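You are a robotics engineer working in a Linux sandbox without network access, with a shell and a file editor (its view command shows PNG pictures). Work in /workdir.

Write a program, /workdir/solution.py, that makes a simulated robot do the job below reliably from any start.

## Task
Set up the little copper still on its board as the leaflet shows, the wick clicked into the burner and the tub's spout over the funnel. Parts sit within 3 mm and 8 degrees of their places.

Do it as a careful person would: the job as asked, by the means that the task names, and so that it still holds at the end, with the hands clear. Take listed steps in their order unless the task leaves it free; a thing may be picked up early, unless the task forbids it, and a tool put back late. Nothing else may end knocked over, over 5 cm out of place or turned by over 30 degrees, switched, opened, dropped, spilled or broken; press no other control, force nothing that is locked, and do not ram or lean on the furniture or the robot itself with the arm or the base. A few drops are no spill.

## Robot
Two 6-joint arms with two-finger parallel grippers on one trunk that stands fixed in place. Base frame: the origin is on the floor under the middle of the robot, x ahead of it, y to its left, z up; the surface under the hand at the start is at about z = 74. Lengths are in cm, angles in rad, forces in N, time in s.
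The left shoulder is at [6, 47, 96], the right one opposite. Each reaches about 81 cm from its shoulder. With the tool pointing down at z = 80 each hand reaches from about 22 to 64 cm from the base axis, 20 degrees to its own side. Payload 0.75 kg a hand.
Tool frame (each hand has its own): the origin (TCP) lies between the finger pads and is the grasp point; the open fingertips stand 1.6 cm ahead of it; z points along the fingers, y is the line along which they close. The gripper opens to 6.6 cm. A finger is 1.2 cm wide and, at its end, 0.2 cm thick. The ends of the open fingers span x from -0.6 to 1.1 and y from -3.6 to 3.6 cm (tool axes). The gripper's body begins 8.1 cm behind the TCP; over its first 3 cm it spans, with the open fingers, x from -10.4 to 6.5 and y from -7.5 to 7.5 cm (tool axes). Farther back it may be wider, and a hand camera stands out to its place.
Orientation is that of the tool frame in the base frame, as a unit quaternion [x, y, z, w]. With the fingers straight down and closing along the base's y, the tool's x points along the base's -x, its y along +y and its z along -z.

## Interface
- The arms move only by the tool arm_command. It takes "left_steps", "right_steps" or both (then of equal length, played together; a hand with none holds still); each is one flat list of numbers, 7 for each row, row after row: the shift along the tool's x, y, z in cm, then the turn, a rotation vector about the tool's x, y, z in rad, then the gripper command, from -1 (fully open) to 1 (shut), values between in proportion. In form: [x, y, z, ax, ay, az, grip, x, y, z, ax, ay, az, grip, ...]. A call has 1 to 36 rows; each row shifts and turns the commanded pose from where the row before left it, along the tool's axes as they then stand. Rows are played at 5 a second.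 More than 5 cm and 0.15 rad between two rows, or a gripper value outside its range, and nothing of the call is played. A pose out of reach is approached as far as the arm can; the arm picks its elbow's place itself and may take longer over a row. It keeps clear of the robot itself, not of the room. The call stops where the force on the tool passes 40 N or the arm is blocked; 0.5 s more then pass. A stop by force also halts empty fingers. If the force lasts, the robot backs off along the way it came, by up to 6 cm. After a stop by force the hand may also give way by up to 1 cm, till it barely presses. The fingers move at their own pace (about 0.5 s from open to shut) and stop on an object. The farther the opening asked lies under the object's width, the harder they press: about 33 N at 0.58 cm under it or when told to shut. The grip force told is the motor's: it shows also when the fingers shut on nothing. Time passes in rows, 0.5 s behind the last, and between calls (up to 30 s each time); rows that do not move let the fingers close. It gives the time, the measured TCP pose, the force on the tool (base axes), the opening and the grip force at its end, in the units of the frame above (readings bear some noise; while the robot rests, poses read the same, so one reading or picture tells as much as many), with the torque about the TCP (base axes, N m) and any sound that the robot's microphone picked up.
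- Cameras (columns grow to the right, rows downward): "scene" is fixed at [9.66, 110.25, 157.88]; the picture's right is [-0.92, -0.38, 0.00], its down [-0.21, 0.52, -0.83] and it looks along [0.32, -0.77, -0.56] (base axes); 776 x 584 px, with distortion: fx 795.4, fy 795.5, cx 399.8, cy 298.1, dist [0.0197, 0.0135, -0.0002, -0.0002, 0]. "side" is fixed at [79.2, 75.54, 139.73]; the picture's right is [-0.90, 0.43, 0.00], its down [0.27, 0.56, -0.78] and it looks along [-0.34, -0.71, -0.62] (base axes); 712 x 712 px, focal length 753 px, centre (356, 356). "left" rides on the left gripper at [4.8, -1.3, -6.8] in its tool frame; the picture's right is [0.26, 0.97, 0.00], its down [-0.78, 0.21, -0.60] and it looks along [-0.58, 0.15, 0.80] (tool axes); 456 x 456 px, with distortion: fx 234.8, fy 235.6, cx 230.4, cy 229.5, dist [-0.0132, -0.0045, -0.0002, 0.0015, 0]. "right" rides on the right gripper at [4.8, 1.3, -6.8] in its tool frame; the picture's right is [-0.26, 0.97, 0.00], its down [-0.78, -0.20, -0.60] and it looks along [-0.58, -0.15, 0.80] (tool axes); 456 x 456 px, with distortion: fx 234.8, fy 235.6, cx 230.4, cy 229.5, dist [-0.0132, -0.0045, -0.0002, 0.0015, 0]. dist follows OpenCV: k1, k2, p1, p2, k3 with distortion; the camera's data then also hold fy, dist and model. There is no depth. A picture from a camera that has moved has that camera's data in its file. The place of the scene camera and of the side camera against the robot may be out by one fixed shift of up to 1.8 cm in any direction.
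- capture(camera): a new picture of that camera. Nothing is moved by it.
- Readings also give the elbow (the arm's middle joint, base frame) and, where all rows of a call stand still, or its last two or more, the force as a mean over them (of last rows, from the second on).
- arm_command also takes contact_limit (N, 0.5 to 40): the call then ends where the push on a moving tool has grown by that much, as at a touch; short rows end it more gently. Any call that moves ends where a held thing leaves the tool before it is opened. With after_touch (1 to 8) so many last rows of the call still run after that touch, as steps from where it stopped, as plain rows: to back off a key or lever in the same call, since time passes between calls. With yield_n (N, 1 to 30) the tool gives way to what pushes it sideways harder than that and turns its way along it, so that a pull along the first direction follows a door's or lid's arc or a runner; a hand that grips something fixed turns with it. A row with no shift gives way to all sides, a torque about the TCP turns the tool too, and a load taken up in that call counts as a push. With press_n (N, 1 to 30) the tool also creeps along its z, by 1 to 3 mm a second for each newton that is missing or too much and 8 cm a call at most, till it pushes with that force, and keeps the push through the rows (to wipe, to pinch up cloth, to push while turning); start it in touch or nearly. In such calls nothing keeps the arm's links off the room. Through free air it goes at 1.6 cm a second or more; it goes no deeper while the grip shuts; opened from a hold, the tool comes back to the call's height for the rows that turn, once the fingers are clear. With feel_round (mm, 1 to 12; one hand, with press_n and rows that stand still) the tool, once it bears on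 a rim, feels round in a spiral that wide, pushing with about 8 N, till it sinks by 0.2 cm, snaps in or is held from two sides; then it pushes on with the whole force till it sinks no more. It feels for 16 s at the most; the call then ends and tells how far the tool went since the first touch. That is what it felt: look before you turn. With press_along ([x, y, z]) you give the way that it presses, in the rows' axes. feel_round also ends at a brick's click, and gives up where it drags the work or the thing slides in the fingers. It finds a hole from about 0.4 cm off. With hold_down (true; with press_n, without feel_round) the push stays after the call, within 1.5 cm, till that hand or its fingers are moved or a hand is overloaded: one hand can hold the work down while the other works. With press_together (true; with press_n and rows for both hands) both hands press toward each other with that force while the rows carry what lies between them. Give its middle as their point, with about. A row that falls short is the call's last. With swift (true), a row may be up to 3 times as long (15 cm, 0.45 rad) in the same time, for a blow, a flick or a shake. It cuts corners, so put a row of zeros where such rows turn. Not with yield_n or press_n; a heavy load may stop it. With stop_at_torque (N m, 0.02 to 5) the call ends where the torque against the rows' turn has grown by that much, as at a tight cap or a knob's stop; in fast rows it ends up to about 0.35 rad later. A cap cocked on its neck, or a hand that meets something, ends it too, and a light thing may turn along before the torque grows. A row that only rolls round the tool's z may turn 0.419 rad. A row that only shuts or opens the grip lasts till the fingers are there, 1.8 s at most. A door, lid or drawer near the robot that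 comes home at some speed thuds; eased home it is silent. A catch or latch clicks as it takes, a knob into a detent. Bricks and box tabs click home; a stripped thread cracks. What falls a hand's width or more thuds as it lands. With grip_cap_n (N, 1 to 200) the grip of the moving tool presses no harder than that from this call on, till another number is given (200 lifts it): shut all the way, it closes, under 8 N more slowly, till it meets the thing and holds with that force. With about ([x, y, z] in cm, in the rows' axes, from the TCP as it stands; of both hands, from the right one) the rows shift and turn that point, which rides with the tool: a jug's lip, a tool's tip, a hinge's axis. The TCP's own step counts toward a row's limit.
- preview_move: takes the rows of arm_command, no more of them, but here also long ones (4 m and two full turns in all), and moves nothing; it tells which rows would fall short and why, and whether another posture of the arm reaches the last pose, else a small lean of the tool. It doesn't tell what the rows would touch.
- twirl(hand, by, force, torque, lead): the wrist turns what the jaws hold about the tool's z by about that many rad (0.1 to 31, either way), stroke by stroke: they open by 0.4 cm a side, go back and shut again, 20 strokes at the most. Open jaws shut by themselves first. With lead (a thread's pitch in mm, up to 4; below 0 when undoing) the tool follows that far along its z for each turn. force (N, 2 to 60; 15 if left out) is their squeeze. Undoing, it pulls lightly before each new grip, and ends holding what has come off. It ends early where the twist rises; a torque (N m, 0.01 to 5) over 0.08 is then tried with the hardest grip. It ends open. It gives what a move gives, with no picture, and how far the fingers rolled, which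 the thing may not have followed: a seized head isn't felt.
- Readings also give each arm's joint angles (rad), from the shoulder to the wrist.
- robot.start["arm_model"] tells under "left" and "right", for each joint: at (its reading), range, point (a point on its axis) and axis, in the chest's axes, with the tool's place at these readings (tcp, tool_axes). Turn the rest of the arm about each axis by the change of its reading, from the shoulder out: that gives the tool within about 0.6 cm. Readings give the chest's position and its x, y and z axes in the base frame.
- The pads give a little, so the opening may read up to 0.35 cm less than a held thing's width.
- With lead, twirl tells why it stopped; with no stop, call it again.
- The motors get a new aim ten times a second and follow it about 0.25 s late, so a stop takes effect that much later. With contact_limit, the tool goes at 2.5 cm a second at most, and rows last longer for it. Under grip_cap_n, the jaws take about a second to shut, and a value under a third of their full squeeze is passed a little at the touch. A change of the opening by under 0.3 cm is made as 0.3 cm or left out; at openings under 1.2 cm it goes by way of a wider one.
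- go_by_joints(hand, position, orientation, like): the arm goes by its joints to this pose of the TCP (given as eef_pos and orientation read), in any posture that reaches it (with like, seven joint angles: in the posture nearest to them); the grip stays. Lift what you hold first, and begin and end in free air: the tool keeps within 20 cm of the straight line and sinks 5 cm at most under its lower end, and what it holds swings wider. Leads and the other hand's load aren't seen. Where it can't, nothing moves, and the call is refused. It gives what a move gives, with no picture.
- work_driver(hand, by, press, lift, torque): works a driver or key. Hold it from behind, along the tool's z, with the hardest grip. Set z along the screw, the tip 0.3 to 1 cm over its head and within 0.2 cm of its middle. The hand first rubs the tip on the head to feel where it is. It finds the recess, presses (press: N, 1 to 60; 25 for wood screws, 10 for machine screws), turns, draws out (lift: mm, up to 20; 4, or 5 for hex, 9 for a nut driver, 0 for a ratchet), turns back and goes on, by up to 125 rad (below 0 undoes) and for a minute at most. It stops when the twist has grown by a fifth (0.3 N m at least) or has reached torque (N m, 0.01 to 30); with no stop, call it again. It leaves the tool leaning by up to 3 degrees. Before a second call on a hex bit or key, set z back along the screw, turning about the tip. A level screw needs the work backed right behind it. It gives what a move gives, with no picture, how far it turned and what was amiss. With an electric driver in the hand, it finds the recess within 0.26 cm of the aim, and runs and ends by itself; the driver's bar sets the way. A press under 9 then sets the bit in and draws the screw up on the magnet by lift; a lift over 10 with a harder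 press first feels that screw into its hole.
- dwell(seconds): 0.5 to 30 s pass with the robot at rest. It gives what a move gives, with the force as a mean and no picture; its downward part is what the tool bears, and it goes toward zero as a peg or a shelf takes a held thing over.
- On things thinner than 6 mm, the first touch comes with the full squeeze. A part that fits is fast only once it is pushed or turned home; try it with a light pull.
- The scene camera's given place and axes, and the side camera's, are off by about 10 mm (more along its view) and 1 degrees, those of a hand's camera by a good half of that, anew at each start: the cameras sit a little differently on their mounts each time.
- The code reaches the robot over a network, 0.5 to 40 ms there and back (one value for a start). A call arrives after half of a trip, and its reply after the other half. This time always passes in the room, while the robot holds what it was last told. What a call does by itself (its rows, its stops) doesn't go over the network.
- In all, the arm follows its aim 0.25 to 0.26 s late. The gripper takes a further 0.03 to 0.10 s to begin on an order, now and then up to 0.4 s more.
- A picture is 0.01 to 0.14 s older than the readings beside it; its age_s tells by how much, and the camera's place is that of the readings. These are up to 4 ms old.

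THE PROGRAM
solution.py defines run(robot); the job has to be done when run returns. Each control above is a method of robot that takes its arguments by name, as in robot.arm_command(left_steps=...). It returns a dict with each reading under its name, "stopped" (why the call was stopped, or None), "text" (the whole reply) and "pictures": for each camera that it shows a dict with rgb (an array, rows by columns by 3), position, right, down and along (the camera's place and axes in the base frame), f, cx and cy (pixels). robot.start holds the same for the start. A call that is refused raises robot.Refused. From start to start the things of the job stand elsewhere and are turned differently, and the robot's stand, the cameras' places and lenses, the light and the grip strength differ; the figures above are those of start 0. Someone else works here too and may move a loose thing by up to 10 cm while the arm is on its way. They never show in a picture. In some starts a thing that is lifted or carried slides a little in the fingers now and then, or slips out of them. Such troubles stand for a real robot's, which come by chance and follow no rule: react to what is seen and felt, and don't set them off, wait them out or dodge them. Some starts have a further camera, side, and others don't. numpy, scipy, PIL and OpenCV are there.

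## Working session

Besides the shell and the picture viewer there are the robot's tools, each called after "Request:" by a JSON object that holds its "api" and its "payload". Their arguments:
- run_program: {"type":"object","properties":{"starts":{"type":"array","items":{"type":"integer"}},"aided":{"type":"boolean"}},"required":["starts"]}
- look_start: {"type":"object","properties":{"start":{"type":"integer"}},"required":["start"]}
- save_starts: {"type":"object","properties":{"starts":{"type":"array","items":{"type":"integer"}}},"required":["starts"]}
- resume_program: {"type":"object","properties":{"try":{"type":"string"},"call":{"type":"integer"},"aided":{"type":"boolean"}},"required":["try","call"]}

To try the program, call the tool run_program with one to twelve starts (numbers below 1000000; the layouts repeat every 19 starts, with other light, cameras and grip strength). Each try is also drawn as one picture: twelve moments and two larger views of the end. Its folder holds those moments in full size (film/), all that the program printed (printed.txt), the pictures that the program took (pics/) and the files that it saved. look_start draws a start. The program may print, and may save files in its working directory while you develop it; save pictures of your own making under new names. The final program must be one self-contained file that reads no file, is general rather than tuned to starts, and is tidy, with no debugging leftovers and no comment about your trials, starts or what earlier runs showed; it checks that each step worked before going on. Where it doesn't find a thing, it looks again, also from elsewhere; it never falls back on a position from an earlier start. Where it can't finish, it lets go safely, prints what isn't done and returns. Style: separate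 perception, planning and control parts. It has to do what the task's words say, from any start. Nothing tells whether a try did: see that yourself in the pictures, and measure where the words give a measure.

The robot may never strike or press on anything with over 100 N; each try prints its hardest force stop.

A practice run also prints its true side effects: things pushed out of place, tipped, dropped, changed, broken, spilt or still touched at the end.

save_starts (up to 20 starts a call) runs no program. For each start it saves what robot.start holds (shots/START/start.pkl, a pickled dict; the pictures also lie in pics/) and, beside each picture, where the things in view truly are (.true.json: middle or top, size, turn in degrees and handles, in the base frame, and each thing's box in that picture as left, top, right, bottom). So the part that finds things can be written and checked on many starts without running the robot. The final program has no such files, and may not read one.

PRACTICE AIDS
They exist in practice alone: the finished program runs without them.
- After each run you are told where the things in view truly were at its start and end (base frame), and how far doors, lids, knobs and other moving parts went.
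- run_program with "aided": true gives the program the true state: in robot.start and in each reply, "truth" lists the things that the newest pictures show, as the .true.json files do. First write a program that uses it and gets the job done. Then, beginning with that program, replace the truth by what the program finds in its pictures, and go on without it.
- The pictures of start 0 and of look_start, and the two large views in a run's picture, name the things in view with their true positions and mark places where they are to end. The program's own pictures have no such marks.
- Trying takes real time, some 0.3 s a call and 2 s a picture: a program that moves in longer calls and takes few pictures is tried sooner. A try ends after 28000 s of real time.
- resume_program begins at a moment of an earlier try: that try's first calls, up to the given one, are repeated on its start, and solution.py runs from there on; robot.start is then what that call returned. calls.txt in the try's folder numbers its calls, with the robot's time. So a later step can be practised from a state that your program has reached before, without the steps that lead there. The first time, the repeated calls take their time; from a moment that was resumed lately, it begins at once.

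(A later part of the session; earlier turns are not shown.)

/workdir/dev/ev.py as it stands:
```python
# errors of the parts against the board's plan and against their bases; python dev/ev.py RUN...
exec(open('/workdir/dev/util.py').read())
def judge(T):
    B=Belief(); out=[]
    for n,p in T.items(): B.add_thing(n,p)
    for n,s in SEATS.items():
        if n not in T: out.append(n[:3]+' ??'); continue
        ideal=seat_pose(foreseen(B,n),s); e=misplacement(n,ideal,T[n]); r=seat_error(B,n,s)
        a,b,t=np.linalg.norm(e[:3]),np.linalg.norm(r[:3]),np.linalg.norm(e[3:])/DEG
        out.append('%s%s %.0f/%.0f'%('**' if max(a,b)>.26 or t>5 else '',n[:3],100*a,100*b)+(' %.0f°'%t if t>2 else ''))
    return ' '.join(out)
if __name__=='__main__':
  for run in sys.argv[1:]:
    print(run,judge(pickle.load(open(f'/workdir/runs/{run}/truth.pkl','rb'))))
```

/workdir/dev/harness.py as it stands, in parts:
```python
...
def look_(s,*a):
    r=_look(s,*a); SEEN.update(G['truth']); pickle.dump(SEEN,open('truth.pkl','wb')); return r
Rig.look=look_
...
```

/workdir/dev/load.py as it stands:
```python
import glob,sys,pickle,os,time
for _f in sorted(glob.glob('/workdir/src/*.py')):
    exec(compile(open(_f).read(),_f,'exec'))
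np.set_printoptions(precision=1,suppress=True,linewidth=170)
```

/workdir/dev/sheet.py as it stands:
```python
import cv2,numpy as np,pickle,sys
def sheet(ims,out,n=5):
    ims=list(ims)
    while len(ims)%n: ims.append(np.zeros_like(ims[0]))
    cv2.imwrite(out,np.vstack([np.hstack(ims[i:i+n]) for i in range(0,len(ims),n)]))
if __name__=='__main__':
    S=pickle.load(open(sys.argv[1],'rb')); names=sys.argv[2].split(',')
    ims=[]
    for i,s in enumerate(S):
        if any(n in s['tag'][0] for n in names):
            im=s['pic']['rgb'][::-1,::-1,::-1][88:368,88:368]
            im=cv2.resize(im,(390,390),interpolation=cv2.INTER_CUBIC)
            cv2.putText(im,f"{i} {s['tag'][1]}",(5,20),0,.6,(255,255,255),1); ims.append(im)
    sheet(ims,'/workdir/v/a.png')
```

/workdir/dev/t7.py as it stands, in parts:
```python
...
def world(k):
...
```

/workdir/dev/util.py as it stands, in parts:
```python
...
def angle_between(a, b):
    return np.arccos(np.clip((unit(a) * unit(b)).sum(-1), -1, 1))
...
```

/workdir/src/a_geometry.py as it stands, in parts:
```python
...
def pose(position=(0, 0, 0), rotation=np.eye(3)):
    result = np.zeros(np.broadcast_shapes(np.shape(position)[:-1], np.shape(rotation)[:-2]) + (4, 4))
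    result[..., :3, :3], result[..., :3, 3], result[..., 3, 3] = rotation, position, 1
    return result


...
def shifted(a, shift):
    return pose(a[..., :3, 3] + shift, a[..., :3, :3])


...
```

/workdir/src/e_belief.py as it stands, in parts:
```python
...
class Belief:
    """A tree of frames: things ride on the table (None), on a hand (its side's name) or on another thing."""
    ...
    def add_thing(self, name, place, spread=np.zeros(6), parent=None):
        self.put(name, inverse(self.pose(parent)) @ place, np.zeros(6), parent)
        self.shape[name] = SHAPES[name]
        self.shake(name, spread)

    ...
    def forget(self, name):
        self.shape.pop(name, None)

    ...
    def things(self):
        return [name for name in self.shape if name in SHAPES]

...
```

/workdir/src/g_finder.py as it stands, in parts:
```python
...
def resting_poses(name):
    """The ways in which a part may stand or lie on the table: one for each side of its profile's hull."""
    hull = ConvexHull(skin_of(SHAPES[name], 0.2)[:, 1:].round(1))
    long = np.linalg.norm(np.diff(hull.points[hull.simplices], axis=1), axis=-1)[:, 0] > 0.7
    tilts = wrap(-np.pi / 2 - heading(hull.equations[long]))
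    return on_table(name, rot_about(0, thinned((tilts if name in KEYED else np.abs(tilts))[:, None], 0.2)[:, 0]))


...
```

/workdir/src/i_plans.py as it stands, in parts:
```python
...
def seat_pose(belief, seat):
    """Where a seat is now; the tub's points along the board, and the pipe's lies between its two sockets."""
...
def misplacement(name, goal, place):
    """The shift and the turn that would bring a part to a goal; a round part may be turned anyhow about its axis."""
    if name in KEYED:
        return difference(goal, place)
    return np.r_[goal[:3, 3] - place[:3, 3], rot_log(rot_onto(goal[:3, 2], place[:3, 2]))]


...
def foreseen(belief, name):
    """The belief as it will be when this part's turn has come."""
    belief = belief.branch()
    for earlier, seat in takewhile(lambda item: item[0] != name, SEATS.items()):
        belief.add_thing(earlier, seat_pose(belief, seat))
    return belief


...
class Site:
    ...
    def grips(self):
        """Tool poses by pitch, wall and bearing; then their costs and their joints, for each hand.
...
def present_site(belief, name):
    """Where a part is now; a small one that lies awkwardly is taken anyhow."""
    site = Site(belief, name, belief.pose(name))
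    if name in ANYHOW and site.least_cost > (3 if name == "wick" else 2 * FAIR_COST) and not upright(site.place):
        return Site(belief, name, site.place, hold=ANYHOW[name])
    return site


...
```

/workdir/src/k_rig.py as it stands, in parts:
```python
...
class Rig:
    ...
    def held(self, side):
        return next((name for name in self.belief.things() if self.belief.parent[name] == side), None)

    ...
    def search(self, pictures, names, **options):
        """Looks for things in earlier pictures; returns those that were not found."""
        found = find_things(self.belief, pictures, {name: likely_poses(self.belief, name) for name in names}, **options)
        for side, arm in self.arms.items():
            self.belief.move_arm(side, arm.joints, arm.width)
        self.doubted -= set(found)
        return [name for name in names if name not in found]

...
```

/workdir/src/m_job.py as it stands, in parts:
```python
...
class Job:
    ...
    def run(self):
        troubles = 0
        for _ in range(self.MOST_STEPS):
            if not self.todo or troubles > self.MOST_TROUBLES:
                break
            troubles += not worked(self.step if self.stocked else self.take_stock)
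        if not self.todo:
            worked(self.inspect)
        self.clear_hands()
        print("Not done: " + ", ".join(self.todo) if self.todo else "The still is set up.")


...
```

```bash
cd /workdir && python dev/ev.py 055_start402 055_start412 055_start415 055_start403 055_start404 055_start405 055_start416; grep -n -A40 "pick tub" runs/055_start411/log.txt | cut -c1-200 | head -60; grep -l FAULT runs/055*/log.txt
```

```text
055_start402 bur 8/8 wic 11/7 tri 11/11 boi 11/0 sie 8/14 hel 11/0 fla 8/8 fun 13/10 pil 13/13 tub 2/15 coi 10/11 pip 10/14 the 7/3
055_start412 bur 2/2 wic 7/7 tri 2/2 boi 8/10 sie 12/10 hel 18/10 fla 8/8 fun 13/10 pil 9/9 tub 17/15 coi 22/12 pip 10/5 2° the 7/9
055_start415 bur 14/14 wic 16/7 tri 1/1 boi 15/14 sie 23/10 hel 23/10 fla 17/17 fun 13/17 pil 5/5 tub 14/11 coi 5/17 pip 8/7 the 23/12
055_start403 bur 10/10 wic 12/7 tri 5/5 boi 6/10 sie 5/10 hel 9/14 fla 1/1 fun 14/14 pil 7/7 tub 6/13 coi 7/13 pip 5/1 the 8/8
055_start404 bur 12/12 wic 14/7 tri 10/10 boi 8/14 sie 18/10 hel 12/10 fla 1/1 fun 14/14 pil 4/4 tub 9/11 2° coi 6/11 pip 17/11 **the 27/13
055_start405 bur 23/23 wic 24/7 tri 14/14 boi 21/14 sie 25/10 hel 21/0 fla 10/10 fun 14/10 pil 8/8 tub 6/4 3° coi 7/6 pip 8/5 the 13/8
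055_start416 bur 17/17 wic 19/7 tri 11/11 boi 21/14 sie 26/10 hel 21/0 fla 0/0 fun 14/14 pil 12/12 tub 6/16 coi 7/13 pip 12/1 the 10/4
489: 833.2 c768  pick tub col(right [ 68.99 -22.28  81.93] lean43 b35 rise10.5)
490- 839.7 c770   L226 r tub=91 moved [-0.01 -0.    0.  ] |  w1.68
491- 841.0 c772   L227 r tub=92 moved [-0.01  0.    0.  ] |  w1.68
492- 842.1 c774   L228 r tub=53 moved [0. 0. 0.] | spo41 w1.68
493- 842.1 c774   TROUBLE in pick the tub is not where it was believed to be
494- 842.1 c774  STATE 774 ['tub']
495- 843.6 c775  find_again tub
496- 843.6 c775   park left
497- 848.8 c776   take_view right [ 71.19 -24.87  73.99] ['tub']
498- 851.1 c778   park left
499- 851.1 c778   take_view right [ 71.19 -24.87  73.99] ['tub']
500- 855.9 c781   found ['tub'] 2 {'tub': (0.99, [77.4, -20.7, 74.0], 0, 141)} 13.1s
501- 855.9 c781  STATE 781 ['tub']
502- 855.9 c781  find_again tub
503- 855.9 c781   park left
504- 855.9 c781   take_view right [ 77.38 -20.7   74.  ] ['tub']
505- 873.1 c783   park left
506- 873.1 c783   take_view right [ 77.38 -20.7   74.  ] ['tub']
507- 875.6 c785   found ['tub'] 2 {} 8.0s
508- 875.6 c785   park left
509- 875.6 c785   take_view right [ 77.47 -20.62  74.  ] ['tub']
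510- 885.6 c787   park left
511- 885.6 c787   take_view right [ 77.47 -20.62  74.  ] ['tub']
512- 888.4 c789   found ['tub'] 4 {'tub': (1.02, [77.5, -20.6, 74.0], 0, 143)} 15.6s
513- 888.4 c789  STATE 789 ['tub']
514- 888.4 c789  find_again tub
515- 888.4 c789   survey <<run_path>.Survey object at 0x7f81c868f9d0> 4
516- 888.4 c789    park right
517- 917.6 c798    park left
518- 930.8 c807   found ['tub'] 8 {'tub': (1.06, [77.5, -20.6, 74.0], 0, 143)} 10.6s
519- 930.8 c807  STATE 807 ['tub']
520- 930.8 c807  find_again tub
521- 930.8 c807   park left
522- 930.8 c807   take_view right [ 77.47 -20.58  74.  ] ['tub']
523- 946.2 c809   park left
524- 946.2 c809   take_view right [ 77.47 -20.58  74.  ] ['tub']
525- 948.8 c811   found ['tub'] 2 {} 8.1s
526- 948.8 c811   park left
527- 948.8 c811   take_view right [ 77.48 -20.61  74.  ] ['tub']
528- 958.9 c813   park left
529- 958.9 c813   take_view right [ 77.48 -20.61  74.  ] ['tub']
```

View /workdir/runs/055_start411/film.png

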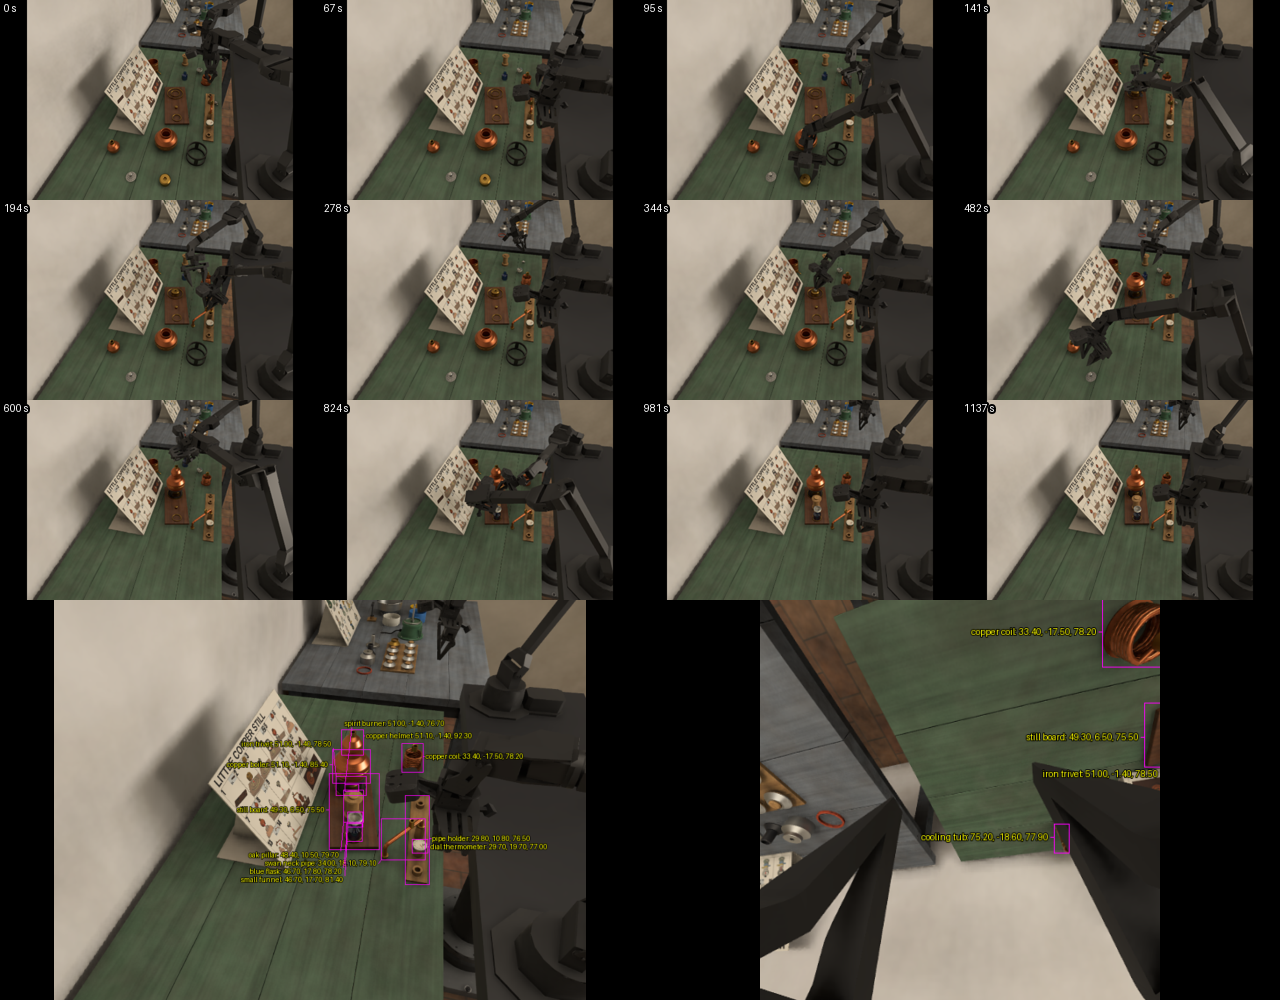

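```bash
cd /workdir && cat > dev/pert.py <<'F'
import glob,re,numpy as np
tot=0
for f in sorted(glob.glob('/workdir/runs/0[2-9]*/log.txt')):
    L=open(f).read().split('\n'); pos={}; first=False; last=None; held=set()
    if not any('survey' in l for l in L[:5]): continue
    tot+=1
    for l in L:
        m=re.search(r'opening 0.00',l)
        p=re.search(r' pick (\w+)',l)
        if p: last=p.group(1)
        if m and last: held.add(last)
        if ' found ' in l:
            for n,x,y in re.findall(r"'(\w+)': \([\d.]+, \[([-\d.]+), ([-\d.]+),",l):
                q=np.array([float(x),float(y)])
                if n in pos and n not in held and np.linalg.norm(q-pos[n])>2.5 and n!='wick' or (n=='wick' and last=='wick' and n not in held and np.linalg.norm(q-pos[n])>2.5):
                    r=lambda v:min(np.hypot(v[0]-6,v[1]-s) for s in(47,-47))
                    print(f.split('/')[3],n,'during',last,pos[n],q,'d %.1f'%np.linalg.norm(q-pos[n]),'r %.0f -> %.0f'%(r(pos[n]),r(q)))
                pos[n]=q
print(tot)
F
python dev/pert.py
```

```text
023_start14 trivet during the [35.6 33.5] [42.  34.5] d 6.5 r 33 -> 38
023_start7 burner during the [38.5 46.6] [41.2 41.5] d 5.8 r 33 -> 36
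023_start8 trivet during the [36.6 30. ] [41.5 37.5] d 9.0 r 35 -> 37
032_start11 flask during the [ 35.6 -16.7] [ 36.5 -23.6] d 7.0 r 42 -> 38
037_start11 holder during the [29.5 12.6] [31.8  8.9] d 4.4 r 42 -> 46
042_start222 thermometer during the [67.1 12.2] [63.1 19.2] d 8.1 r 70 -> 64
042_start223 boiler during wick [55.6 39.3] [58.4 45.6] d 6.9 r 50 -> 52
043_start13 trivet during burner [45.  31.8] [44.5 40.6] d 8.8 r 42 -> 39
044_start244 flask during the [ 45.4 -20.4] [ 38.3 -17. ] d 7.9 r 48 -> 44
045_start263 sieve during the [40.9 54.8] [46.9 59.3] d 7.5 r 36 -> 43
050_start301 burner during the [49.3 48.8] [41.7 43.5] d 9.3 r 43 -> 36
050_start305 boiler during wick [52.  25.6] [58.2 22.9] d 6.8 r 51 -> 57
054_start301 trivet during the [35.3 35.8] [40.6 42.9] d 8.9 r 31 -> 35
055_start403 helmet during the [55.6 53.7] [53.2 48.5] d 5.7 r 50 -> 47
055_start411 tub during the [ 71.1 -25.1] [ 77.4 -20.7] d 7.7 r 69 -> 76
104
```

```bash
cd /workdir && cat > dev/reach.py <<'F'
exec(open('/workdir/dev/t7.py').read().split("if __name__")[0])
B,T=world(7)
for n in list(B.things()): B.forget(n)
for n in SEATS:
    if n=='pipe': continue
    line=''
    for r in (66,68,70,71,72,73,74,75,76,77,78,79,80):
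        rest=resting_poses(n); P=pose((6+r*np.cos(.35),-47+r*np.sin(.35),74)) if n!='wick' else shifted(min(rest,key=lambda p:abs(p[2,2])),(6+r*np.cos(.35),-47+r*np.sin(.35),0))
        B.add_thing(n,P); s=present_site(B,n); c=s.grips[1][1]
        if np.isfinite(c.min()):
            t=s.grips[0][np.unravel_index(c.argmin(),c.shape)]; line+=' %d:%.1f(%d)'%(r,c.min(),angle_between(-t[:3,2],UP)/DEG)
    B.forget(n); print(n,line)
F
OMP_NUM_THREADS=1 python dev/reach.py; python - <<'F'
import pickle
s=pickle.load(open('/workdir/shots/0/start.pkl','rb'))
print([j['range'] for j in s['arm_model']['right']['joints']] if 'joints' in s['arm_model']['right'] else s['arm_model']['right'])
F
```

```text
burner  66:1.1(36) 68:1.5(36) 70:2.6(44) 71:2.8(44) 72:4.5(44)
wick  66:3.2(38) 68:4.1(38) 70:5.1(46) 71:6.1(54) 72:7.8(54) 73:10.3(53)
trivet  66:0.3(28) 68:0.4(36) 70:1.4(44) 71:1.6(44) 72:2.2(44) 73:2.9(44) 74:3.2(52) 75:4.8(52)
boiler  66:0.3(36) 68:0.5(36) 70:1.5(44) 71:1.5(44) 72:2.5(52) 73:3.1(52) 74:3.0(52) 75:5.5(52) 76:6.8(60)
sieve  66:0.8(36) 68:1.3(36) 70:2.5(44) 71:2.6(44) 72:3.5(44) 73:6.0(52)
helmet  66:0.4(36) 68:0.5(36) 70:1.8(44) 71:1.8(44) 72:2.3(44) 73:3.5(52) 74:3.5(52) 75:5.1(52)
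flask  66:0.8(36) 68:1.3(36) 70:2.4(44) 71:2.5(44) 72:3.7(44) 73:5.7(52)
funnel  66:0.8(36) 68:1.3(36) 70:2.5(44) 71:2.6(44) 72:3.5(44) 73:6.0(52)
pillar  66:0.3(36) 68:0.4(36) 70:1.6(44) 71:1.6(44) 72:2.3(44) 73:3.3(52) 74:3.2(52) 75:5.0(52)
tub  66:0.8(36) 68:1.3(44) 70:2.0(44) 71:2.8(44) 72:3.6(44) 73:7.9(44)
coil  66:0.3(36) 68:0.4(36) 70:1.5(44) 71:1.6(44) 72:2.4(44) 73:3.2(52) 74:3.1(52) 75:5.1(52) 76:6.9(60)
thermometer  66:0.8(36) 68:1.2(36) 70:2.5(44) 71:2.6(44) 72:3.3(44) 73:5.9(44)
{'at': [0.88069, 0.15795, 0.0, 1.40988, -0.00017, 1.58755, 0.87877], 'range': [[-3.05433, 3.05433], [-1.81514, 1.22173], [0.0, 0.0], [0.03491, 3.10669], [-3.05433, 3.05433], [-1.8326, 2.19911], [-3.05433, 3.05433]], 'point': [[6.0, -47.0, -4.81], [6.0, -47.0, 0.0], [6.0, -47.0, 0.0], [12.75, -38.82, 28.69], [25.48, -23.4, 28.75], [31.85, -15.69, 28.78], [31.76, -15.8, 18.3]], 'axis': [[0.0, 0.0, 1.0], [-0.7712, 0.6367, 0.0], [0.0, 0.0, 0.0], [-0.7712, 0.6367, 0.0], [0.6366, 0.7711, 0.0029], [-0.7712, 0.6367, -0.0002], [-0.0087, -0.0109, -0.9999]], 'slides': [False, False, False, False, False, False, False], 'tcp': [31.68, -15.91, 8.8], 'tool_axes': [[-1.0, -0.001, 0.0079], [-0.0011, 0.9999, -0.0109], [-0.0079, -0.0109, -0.9999]]}
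```

```bash
cd /workdir && python - <<'F'
import pickle,numpy as np
L=pickle.load(open('dev/layouts.pkl','rb'))
lim=dict(burner=72.3,wick=73,trivet=75.3,boiler=76,sieve=73,helmet=75.3,flask=73,funnel=73,pillar=75.3,tub=73,coil=76,thermometer=73)
rng=np.random.default_rng(0); a=rng.uniform(0,6.283,2000); d=rng.uniform(5,10,2000)
tot={}; gain={}
for k in range(19):
    for n in lim:
        p=L[k][n][:2,3]+np.c_[d*np.cos(a),d*np.sin(a)]
        r=np.minimum(np.hypot(p[:,0]-6,p[:,1]-47),np.hypot(p[:,0]-6,p[:,1]+47))
        tot[n]=tot.get(n,0)+(r>lim[n]).mean()/19
print({n:round(v,3) for n,v in tot.items()}, sum(tot.values())/14)
F
grep -n -B14 -A3 "TROUBLE" runs/055_start416/log.txt | cut -c1-200 | head -40; grep -n "TROUBLE\|pick\|found\|settle" runs/055_start402/log.txt | cut -c1-160 | sed -n '30,60p'
```

```text
{'burner': np.float64(0.0), 'wick': np.float64(0.032), 'trivet': np.float64(0.0), 'boiler': np.float64(0.0), 'sieve': np.float64(0.023), 'helmet': np.float64(0.001), 'flask': np.float64(0.006), 'funnel': np.float64(0.017), 'pillar': np.float64(0.0), 'tub': np.float64(0.03), 'coil': np.float64(0.021), 'thermometer': np.float64(0.051)} 0.012904135338345862
363- 623.1 c571   L165 r tub=91 moved [0.02 0.23 0.  ] |  w1.76
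364- 626.5 c575   L166 r tub=91 moved [-0.09  0.05  0.  ] |  w1.76
365- 632.3 c581   L167 r tub=92 moved [-0.06 -0.   -0.  ] |  w1.76
366- 634.5 c584   L168 r tub=92 moved [-0.03  0.01 -0.  ] |  w1.76
367- 635.8 c586   L169 r tub=90 moved [ 0.03 -0.01  0.  ] |  w1.76
368- 636.9 c587   opening 0.00 -> 0.47
369- 639.4 c589   L170 r tub=92 inhand [ 0.09 -0.05 -0.13] |  w0.47
370- 640.9 c590  place tub seat(pillar )
371- 647.4 c591   take_view left
372- 649.2 c594   L171 lr pillar=88 moved [-0.02 -0.03  0.  ] | hol93 tub57 spo53 boa93 boi94 tri69 hel87 fla93 fun94 w0.31
373- 649.2 c596   L172 lr tub=96 inhand [-1.27  0.27  1.  ] | boa93 boi94 tri68 pil87 hel82 fla93 fun94 hol95 spo93 w0.31
374- 649.2 c596   insert tub seat(pillar ) ['left', 'right'] [-0.01 -0.05 -0.  ]
375- 649.2 c598    L173 lr tub=96 inhand [-0.01 -0.    0.01] | boa93 boi94 tri67 pil90 hel76 fla93 fun95 hol95 the97 spo91 w0.31
376- 649.2 c598    steer h3.20 lack [-0.48 -1.61 -0.86] tilt [-9.7  2.   2.9] doubt 0.07 true [-0.32 -0.95  0.6 ] F [2. 2. 2.]
377: 653.7 c601    TROUBLE in insert the right arm stopped: out of reach
378: 653.7 c601   TROUBLE in place the right arm stopped: out of reach
379- 653.7 c601  STATE 601 ['tub']
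380- 653.7 c602  L174 r tub=91 inhand [ 0.02 -0.03  0.01] |  w0.31
381- 653.7 c602  place tub seat(None [ 32. -20.  74.])
226: 422.4 c330  settle boiler [-0.06  0.11  0.    0.   -0.    0.  ]
228: 422.4 c330  pick sieve col(left [39.22 51.34 77.6 ] lean36 b99 rise10.5)
257: 473.6 c384    settle sieve [ 0.06 -0.06 -0.03 -0.47 -0.58 -0.  ]
259: 473.6 c384  settle sieve [ 0.06 -0.06  0.    0.    0.    0.  ]
261: 473.6 c384  pick helmet col(left [58.86 45.35 81.15] lean36 b40 rise10.5)
295: 528.1 c449    settle helmet [-0.02  0.   -0.01  0.35  0.33  0.  ]
297: 528.1 c449  settle helmet [-0.02  0.    0.    0.   -0.    0.  ]
299: 528.1 c449  pick flask col(right [ 40.62 -20.09  77.83] lean28 b-9 rise10.5)
327: 576.4 c491    settle flask [-0.01 -0.01 -0.03 -0.25  0.59  0.  ]
329: 576.4 c491  pick flask col(left [36.01 12.14 77.84] lean20 b-92 rise10.5)
355: 624.7 c536    settle flask [ 0.09  0.01 -0.03  0.17 -0.16  0.  ]
357: 624.7 c536  settle flask [ 0.09  0.01  0.    0.   -0.    0.  ]
359: 624.7 c536  pick funnel col(right [ 49.78 -18.55  77.61] lean10 b61 rise10.5)
384: 663.7 c573    settle funnel [-0.   -0.07 -0.03 -0.09  0.05  0.  ]
386: 663.7 c573  pick funnel col(left [ 37.52 -15.52  77.53] lean44 b-40 rise10.5)
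391: 675.1 c580   TROUBLE in pick the funnel is not where it was believed to be
398: 695.1 c587   found ['funnel'] 2 {'funnel': (0.97, [29.9, -18.2, 74.4], 56, 22)} 10.1s
399: 695.1 c587  pick funnel col(right [ 32.05 -17.35  76.94] lean3 b22 rise10.4)
435: 765.1 c656    settle funnel [ 0.04 -0.04  0.04 -0.04  0.31  0.  ]
437: 765.1 c656  settle funnel [ 0.04 -0.04  0.    0.    0.    0.  ]
439: 765.1 c656  pick pillar col(right [ 49.36 -27.18  82.22] lean51 b-55 rise10.5)
467: 811.0 c705    settle pillar [ 0.02  0.03 -0.02 -0.16 -0.18 -0.  ]
469: 811.0 c705  settle pillar [ 0.02  0.03  0.   -0.   -0.   -0.  ]
471: 811.0 c705  pick tub col(right [ 33.97 -48.29  81.89] lean44 b100 rise10.5)
496: 855.5 c746    settle tub [ 0.06 -0.08  0.02 -0.3  -0.11 -0.1 ]
498: 855.5 c746  settle tub [ 0.06 -0.08  0.    0.   -0.   -0.1 ]
500: 855.5 c746  pick coil col(right [ 64.65 -25.31  82.69] lean44 b-8 rise10.5)
545: 922.9 c830    settle coil [-0.11 -0.06  0.05 -0.45 -0.15 -0.  ]
547: 922.9 c830  settle coil [-0.11 -0.06  0.    0.   -0.   -0.  ]
549: 922.9 c830  pick pipe col(left [30.82  2.57 84.34] lean19 b-87 rise9.5)
586:1004.1 c911    settle pipe [-0.07  0.01 -0.07 -0.23 -0.7   0.3 ]
```

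```bash
cd /workdir && sed -n '378,400p' runs/055_start402/log.txt | cut -c1-200; grep -n -B6 -A3 "TROUBLE in \(pick\|place\)" runs/055_start412/log.txt | cut -c1-220; grep "found" runs/055_start412/log.txt | tail -4
```

```text
 657.6 c568    L176 r funnel=98 inhand [0.02 0.   0.01] | boa90 boi99 tri92 fla98 wic103 hol88 w3.63
 657.6 c568    lower h-0.31 lack [-0.02 -0.11 -0.33] tilt [-0.3  0.4  0. ] doubt 0.15  F [ 2.  0. 14.]
 657.6 c568   release funnel seat(None [ 38. -16.  74.]) ['right'] <<run_path>.Site object at 0x7fa0ef2319a0>
 658.8 c569    opening 5.00 -> 4.99
 658.8 c570    L177 r funnel=98 moved [-0.02 -0.03  0.02] | boa92 boi99 tri93 bur99 fla98 wic98 hol96 w4.99
 662.0 c572    L178 r funnel=100 moved [ 0.   -0.01  0.  ] | boa91 boi96 tri90 bur94 fla95 wic105 hol92 w4.99
 663.7 c573    settle funnel [-0.   -0.07 -0.03 -0.09  0.05  0.  ]
 663.7 c573  STATE 573 ['funnel']
 663.7 c573  pick funnel col(left [ 37.52 -15.52  77.53] lean44 b-40 rise10.5)
 663.7 c573   park right
 672.1 c576   L179 l funnel=103 moved [ 0.04  0.01 -0.  ] | boa94 boi93 tri90 tub95 spo87 pil97 coi95 w5.77
 673.6 c578   L180 l funnel=100 moved [0. 0. 0.] | boa95 boi94 tri91 tub97 pil97 coi97 w5.77
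 675.1 c580   L181 l funnel=40 moved [-0.  0.  0.] | boa95 tri94 bur95 tub95 pil98 coi96 w5.77
 675.1 c580   TROUBLE in pick the funnel is not where it was believed to be
 675.1 c580  STATE 580 ['funnel']
 677.3 c581  find_again funnel
 677.3 c581   park left
 682.9 c582   take_view right [ 38.04 -15.91  74.  ] ['funnel']
 688.1 c584   park left
 688.1 c584   take_view right [ 38.04 -15.91  74.  ] ['funnel']
 695.1 c587   found ['funnel'] 2 {'funnel': (0.97, [29.9, -18.2, 74.4], 56, 22)} 10.1s
 695.1 c587  pick funnel col(right [ 32.05 -17.35  76.94] lean3 b22 rise10.4)
 708.1 c589   L182 r funnel=95 moved [-0.03 -0.05 -0.04] | boa93 boi94 tri79 hel60 bur89 hol94 pip96 w5.81
263- 451.6 c389   L113 l helmet=87 moved [-0.01 -0.    0.  ] |  w3.85
264- 452.6 c391   L114 l helmet=89 moved [ 0.  0. -0.] |  w3.85
265- 453.7 c393   L115 l helmet=90 moved [-0. -0.  0.] |  w3.85
266- 455.2 c395   L116 l helmet=90 moved [-0. -0.  0.] |  w3.85
267- 456.2 c396   opening 0.00 -> 1.84
268- 459.5 c397   REPLY arm_command stopped in row 11 (left hand): the held thing left the tool; the commanded pose is now the measured one []
269: 460.2 c398   TROUBLE in pick the left arm stopped: stopped in row 11 (left hand): the held thing left the tool; the commanded pose is now the measured one
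270- 460.2 c398  STATE 398 ['helmet']
271- 460.2 c398  give_up helmet
272- 460.9 c399  opening 1.20 -> 1.21
--
405- 660.1 c592   L178 r tub=88 moved [-0.   -0.01  0.  ] | boa87 pil87 fla96 fun88 spo66 w1.66
406- 663.5 c596   L179 r tub=90 moved [0. 0. 0.] | boa74 pil81 fla98 fun90 spo77 w1.66
407- 664.9 c598   L180 r tub=89 moved [0. 0. 0.] | boa80 pil83 fla97 fun94 spo90 w1.66
408- 665.9 c599   opening 0.00 -> 0.41
409- 668.4 c601   L181 r tub=88 inhand [ 0.06  0.14 -0.08] | boa75 fun77 spo80 w0.41
410- 670.7 c602   REPLY arm_command stopped in row 4 (right hand): the held thing left the tool; the commanded pose is now the measured one []
411: 671.4 c603   TROUBLE in pick the right arm stopped: stopped in row 4 (right hand): the held thing left the tool; the commanded pose is now the measured one
412- 671.4 c603  STATE 603 ['tub']
413- 671.4 c604  L182 r tub=53 inhand [-0. -0.  0.] | boa90 spo29 w0.00
414- 671.4 c605  L183 r tub=51 inhand [-0. -0.  0.] | boa87 spo29 w0.00
--
541- 894.4 c789   L237 l thermometer=90 moved [-0. -0. -0.] | boa87 tri86 hol93 w5.85
542- 895.8 c791   L238 l thermometer=95 moved [ 0. -0.  0.] | boa86 tri81 hol93 w5.85
543- 897.4 c792   opening 0.00 -> 3.64
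544- 899.7 c794   L239 l thermometer=92 inhand [ 0.08 -0.08 -0.17] | boa90 tri82 pil85 hol93 w3.64
545- 901.6 c795  place thermometer seat(pipe )
546- 903.1 c796   REPLY arm_command stopped in row 1 (left hand): the held thing left the tool; the commanded pose is now the measured one []
547: 903.8 c797   TROUBLE in place the left arm stopped: stopped in row 1 (left hand): the held thing left the tool; the commanded pose is now the measured one
548- 903.8 c797  STATE 797 ['thermometer']
549- 903.8 c797  give_up thermometer
550- 904.5 c798  opening 1.20 -> 1.21
 687.0 c613   found ['tub'] 2 {} 11.9s
 707.8 c617   found ['tub'] 4 {'tub': (1.0, [43.2, -27.5, 77.6], 89, -48)} 13.9s
 774.2 c666   found ['coil'] 2 {'coil': (1.11, [35.2, -34.6, 74.0], 0, 88)} 6.3s
 915.6 c804   found ['thermometer'] 2 {'thermometer': (0.82, [40.7, 14.5, 77.4], 178, -78)} 10.6s
```

```bash
cd /workdir && cat dev/bias.py; python dev/bias.py $(cd runs; ls -d 050_* 054_* 055_* | grep -v "411\|050_start112")
```

```text
# believed against true offsets of a part from its base at its last look before the release
exec(open('/workdir/dev/util.py').read())
import re,glob
for name in sys.argv[1:]:
  R=[]
  for f in sorted(glob.glob('/workdir/runs/0[45]*/log.txt')):
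    s=open(f).read()
    for m in re.finditer(r'lower h\S+ lack \[(.*?)\].*true \[(.*?)\].*\n.* release '+name+r' seat',s):
        b,t=[np.array(x.split(),float) for x in m.groups()]; R.append(np.r_[b,t])
  R=np.array(R); d=R[:,3:]-R[:,:3]
  print(name,len(R),'bias',d.mean(0),'sd',d.std(0),'true xy mean',R[:,3:5].mean(0),'max %.2f'%np.linalg.norm(R[:,3:5],axis=1).max(),'believed sd',R[:,:2].std(0))Traceback (most recent call last):
  File "/workdir/dev/bias.py", line 10, in <module>
    R=np.array(R); d=R[:,3:]-R[:,:3]
                     ~^^^^^^
IndexError: too many indices for array: array is 1-dimensional, but 2 were indexed
```

```bash
cd /workdir && python dev/bias.py burner trivet boiler sieve helmet flask funnel pillar tub coil thermometer; python - <<'F'
exec(open('/workdir/dev/util.py').read())
import glob
E={n:[] for n in SEATS}
for f in sorted(glob.glob('runs/05[0-9]*/truth.pkl')+glob.glob('runs/04[2-9]*/truth.pkl')):
    if 'The still is set up' not in open(f.replace('truth.pkl','printed.txt')).read(): continue
    T=pickle.load(open(f,'rb'))
    if not all(n in T for n in list(SEATS)+['board']): continue
    B=Belief()
    for n,p in T.items(): B.add_thing(n,p)
    for n,s in SEATS.items():
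        e=misplacement(n,seat_pose(foreseen(B,n),s),T[n])[:3]; E[n].append(np.r_[-e,-e@T['board'][:3,:3]])
for n,e in E.items():
    e=np.array(e); r=np.linalg.norm(e[:,:3],axis=1); print(n,len(e),'mean',e.mean(0),'sd',e.std(0)[:2],'top',np.sort(r)[-4:])
F
```

```text
burner 46 bias [ 0.02 -0.01  0.05] sd [0.06 0.04 0.06] true xy mean [0.05 0.03] max 0.22 believed sd [0.05 0.04]
trivet 44 bias [0.04 0.01 0.06] sd [0.05 0.06 0.07] true xy mean [0.02 0.07] max 0.24 believed sd [0.05 0.05]
boiler 44 bias [-0.01 -0.02  0.07] sd [0.05 0.06 0.06] true xy mean [-0.02  0.06] max 0.24 believed sd [0.05 0.06]
sieve 43 bias [ 0.04 -0.03  0.14] sd [0.05 0.04 0.06] true xy mean [0.01 0.05] max 0.23 believed sd [0.06 0.07]
helmet 43 bias [0.03 0.02 0.06] sd [0.07 0.07 0.05] true xy mean [0.02 0.07] max 0.34 believed sd [0.04 0.04]
flask 43 bias [0.01 0.   0.03] sd [0.07 0.06 0.03] true xy mean [ 0.04 -0.02] max 0.21 believed sd [0.04 0.05]
funnel 43 bias [-0.14 -1.12  0.24] sd [0.86 7.18 1.15] true xy mean [-0.11 -1.12] max 47.90 believed sd [0.06 0.08]
pillar 42 bias [ 0.01 -0.05  0.04] sd [0.07 0.07 0.05] true xy mean [ 0.01 -0.08] max 0.30 believed sd [0.04 0.04]
tub 42 bias [-0.04  0.    0.05] sd [0.06 0.06 0.06] true xy mean [-0.03 -0.02] max 0.26 believed sd [0.05 0.08]
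coil 42 bias [0.06 0.02 0.03] sd [0.07 0.06 0.04] true xy mean [ 0.06 -0.01] max 0.28 believed sd [0.06 0.08]
thermometer 43 bias [0.02 0.4  0.47] sd [0.07 2.41 2.9 ] true xy mean [0.05 0.4 ] max 15.92 believed sd [0.07 0.04]
burner 35 mean [-0.08  0.03  0.   -0.02 -0.03  0.  ] sd [0.06 0.07] top [0.17 0.19 0.21 0.23]
wick 35 mean [-0.08  0.03 -0.07 -0.02 -0.03 -0.07] sd [0.06 0.07] top [0.19 0.2  0.22 0.24]
trivet 35 mean [-0.02 -0.04  0.    0.02 -0.02  0.  ] sd [0.07 0.05] top [0.17 0.17 0.18 0.19]
boiler 35 mean [-0.01 -0.05  0.    0.01  0.01  0.  ] sd [0.09 0.08] top [0.2  0.21 0.21 0.24]
sieve 35 mean [-0.03 -0.05 -0.1   0.01  0.01 -0.1 ] sd [0.11 0.12] top [0.28 0.33 0.33 0.35]
helmet 35 mean [-0.03 -0.05  0.    0.03  0.02  0.  ] sd [0.09 0.08] top [0.21 0.23 0.24 0.3 ]
flask 35 mean [-0.03 -0.    0.    0.   -0.03  0.  ] sd [0.06 0.07] top [0.14 0.14 0.15 0.17]
funnel 35 mean [-0.03  0.   -0.1  -0.02 -0.02 -0.1 ] sd [0.08 0.09] top [0.24 0.25 0.25 0.25]
pillar 35 mean [ 0.01  0.02  0.   -0.03 -0.01  0.  ] sd [0.05 0.05] top [0.12 0.12 0.12 0.13]
tub 35 mean [ 0.01  0.    0.    0.   -0.02  0.  ] sd [0.07 0.07] top [0.16 0.17 0.19 0.19]
coil 35 mean [-0.02  0.01 -0.02 -0.01 -0.02 -0.02] sd [0.09 0.08] top [0.2  0.2  0.22 0.24]
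pipe 35 mean [-0.54 -0.24 -0.49  0.24 -0.5  -0.49] sd [2.88 1.37] top [ 0.2   0.2   0.22 25.31]
thermometer 35 mean [-0.5   0.8  -0.73 -0.77 -0.47 -0.73] sd [2.59 4.72] top [ 0.23  0.26  0.27 40.8 ]
```

```bash
cd /workdir && python dev/ev.py $(cd runs; for d in 04[2-9]_* 05[0-5]_*; do [ -f $d/truth.pkl ] && grep -q "The still is set up" $d/printed.txt && echo $d; done) | grep -v "??" | grep "\*\*" | cut -c1-220
```

```text
042_start224 bur 14/14 wic 16/7 tri 11/11 boi 24/14 **sie 35/16 **hel 30/14 fla 14/14 fun 17/10 pil 10/10 tub 2/10 2° coi 11/10 pip 20/1 the 21/4
044_start243 bur 4/4 wic 8/7 tri 11/11 boi 20/10 **sie 33/16 hel 11/10 fla 14/14 fun 25/14 pil 7/7 tub 0/7 3° coi 13/13 pip 4/7 the 8/8
045_start250 bur 14/14 wic 15/7 tri 2/2 boi 2/0 **sie 26/26 hel 2/0 fla 8/8 fun 17/14 pil 9/9 tub 11/15 coi 11/14 pip 10/5 the 10/13
045_start263 bur 17/17 wic 18/7 tri 5/5 boi 15/10 **sie 28/16 hel 9/14 fla 10/10 fun 12/14 pil 3/3 tub 11/13 coi 8/9 pip 5/1 the 6/2
050_start300 bur 17/17 wic 19/7 tri 17/17 boi 17/0 **sie 28/16 hel 11/10 fla 14/14 fun 25/14 pil 12/12 **tub 9/8 6° coi 11/19 pip 11/1 the 13/8
050_start305 bur 11/11 wic 13/7 tri 2/2 boi 12/10 **sie 33/26 hel 24/20 fla 3/3 fun 10/10 pil 10/10 tub 7/6 3° coi 11/18 pip 14/5 the 15/7
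053_start300 bur 17/17 wic 19/7 tri 17/17 boi 17/0 **sie 28/16 hel 11/10 fla 14/14 fun 25/14 pil 10/10 tub 4/13 coi 4/8 **pip 2531/2526 6° **the 4080/3750
054_start301 bur 15/15 wic 17/7 tri 5/5 boi 15/10 sie 18/19 hel 17/10 fla 5/5 fun 16/14 pil 11/11 tub 19/8 coi 24/12 pip 17/5 **the 26/14
055_start404 bur 12/12 wic 14/7 tri 10/10 boi 8/14 sie 18/10 hel 12/10 fla 1/1 fun 14/14 pil 4/4 tub 9/11 2° coi 6/11 pip 17/11 **the 27/13
```

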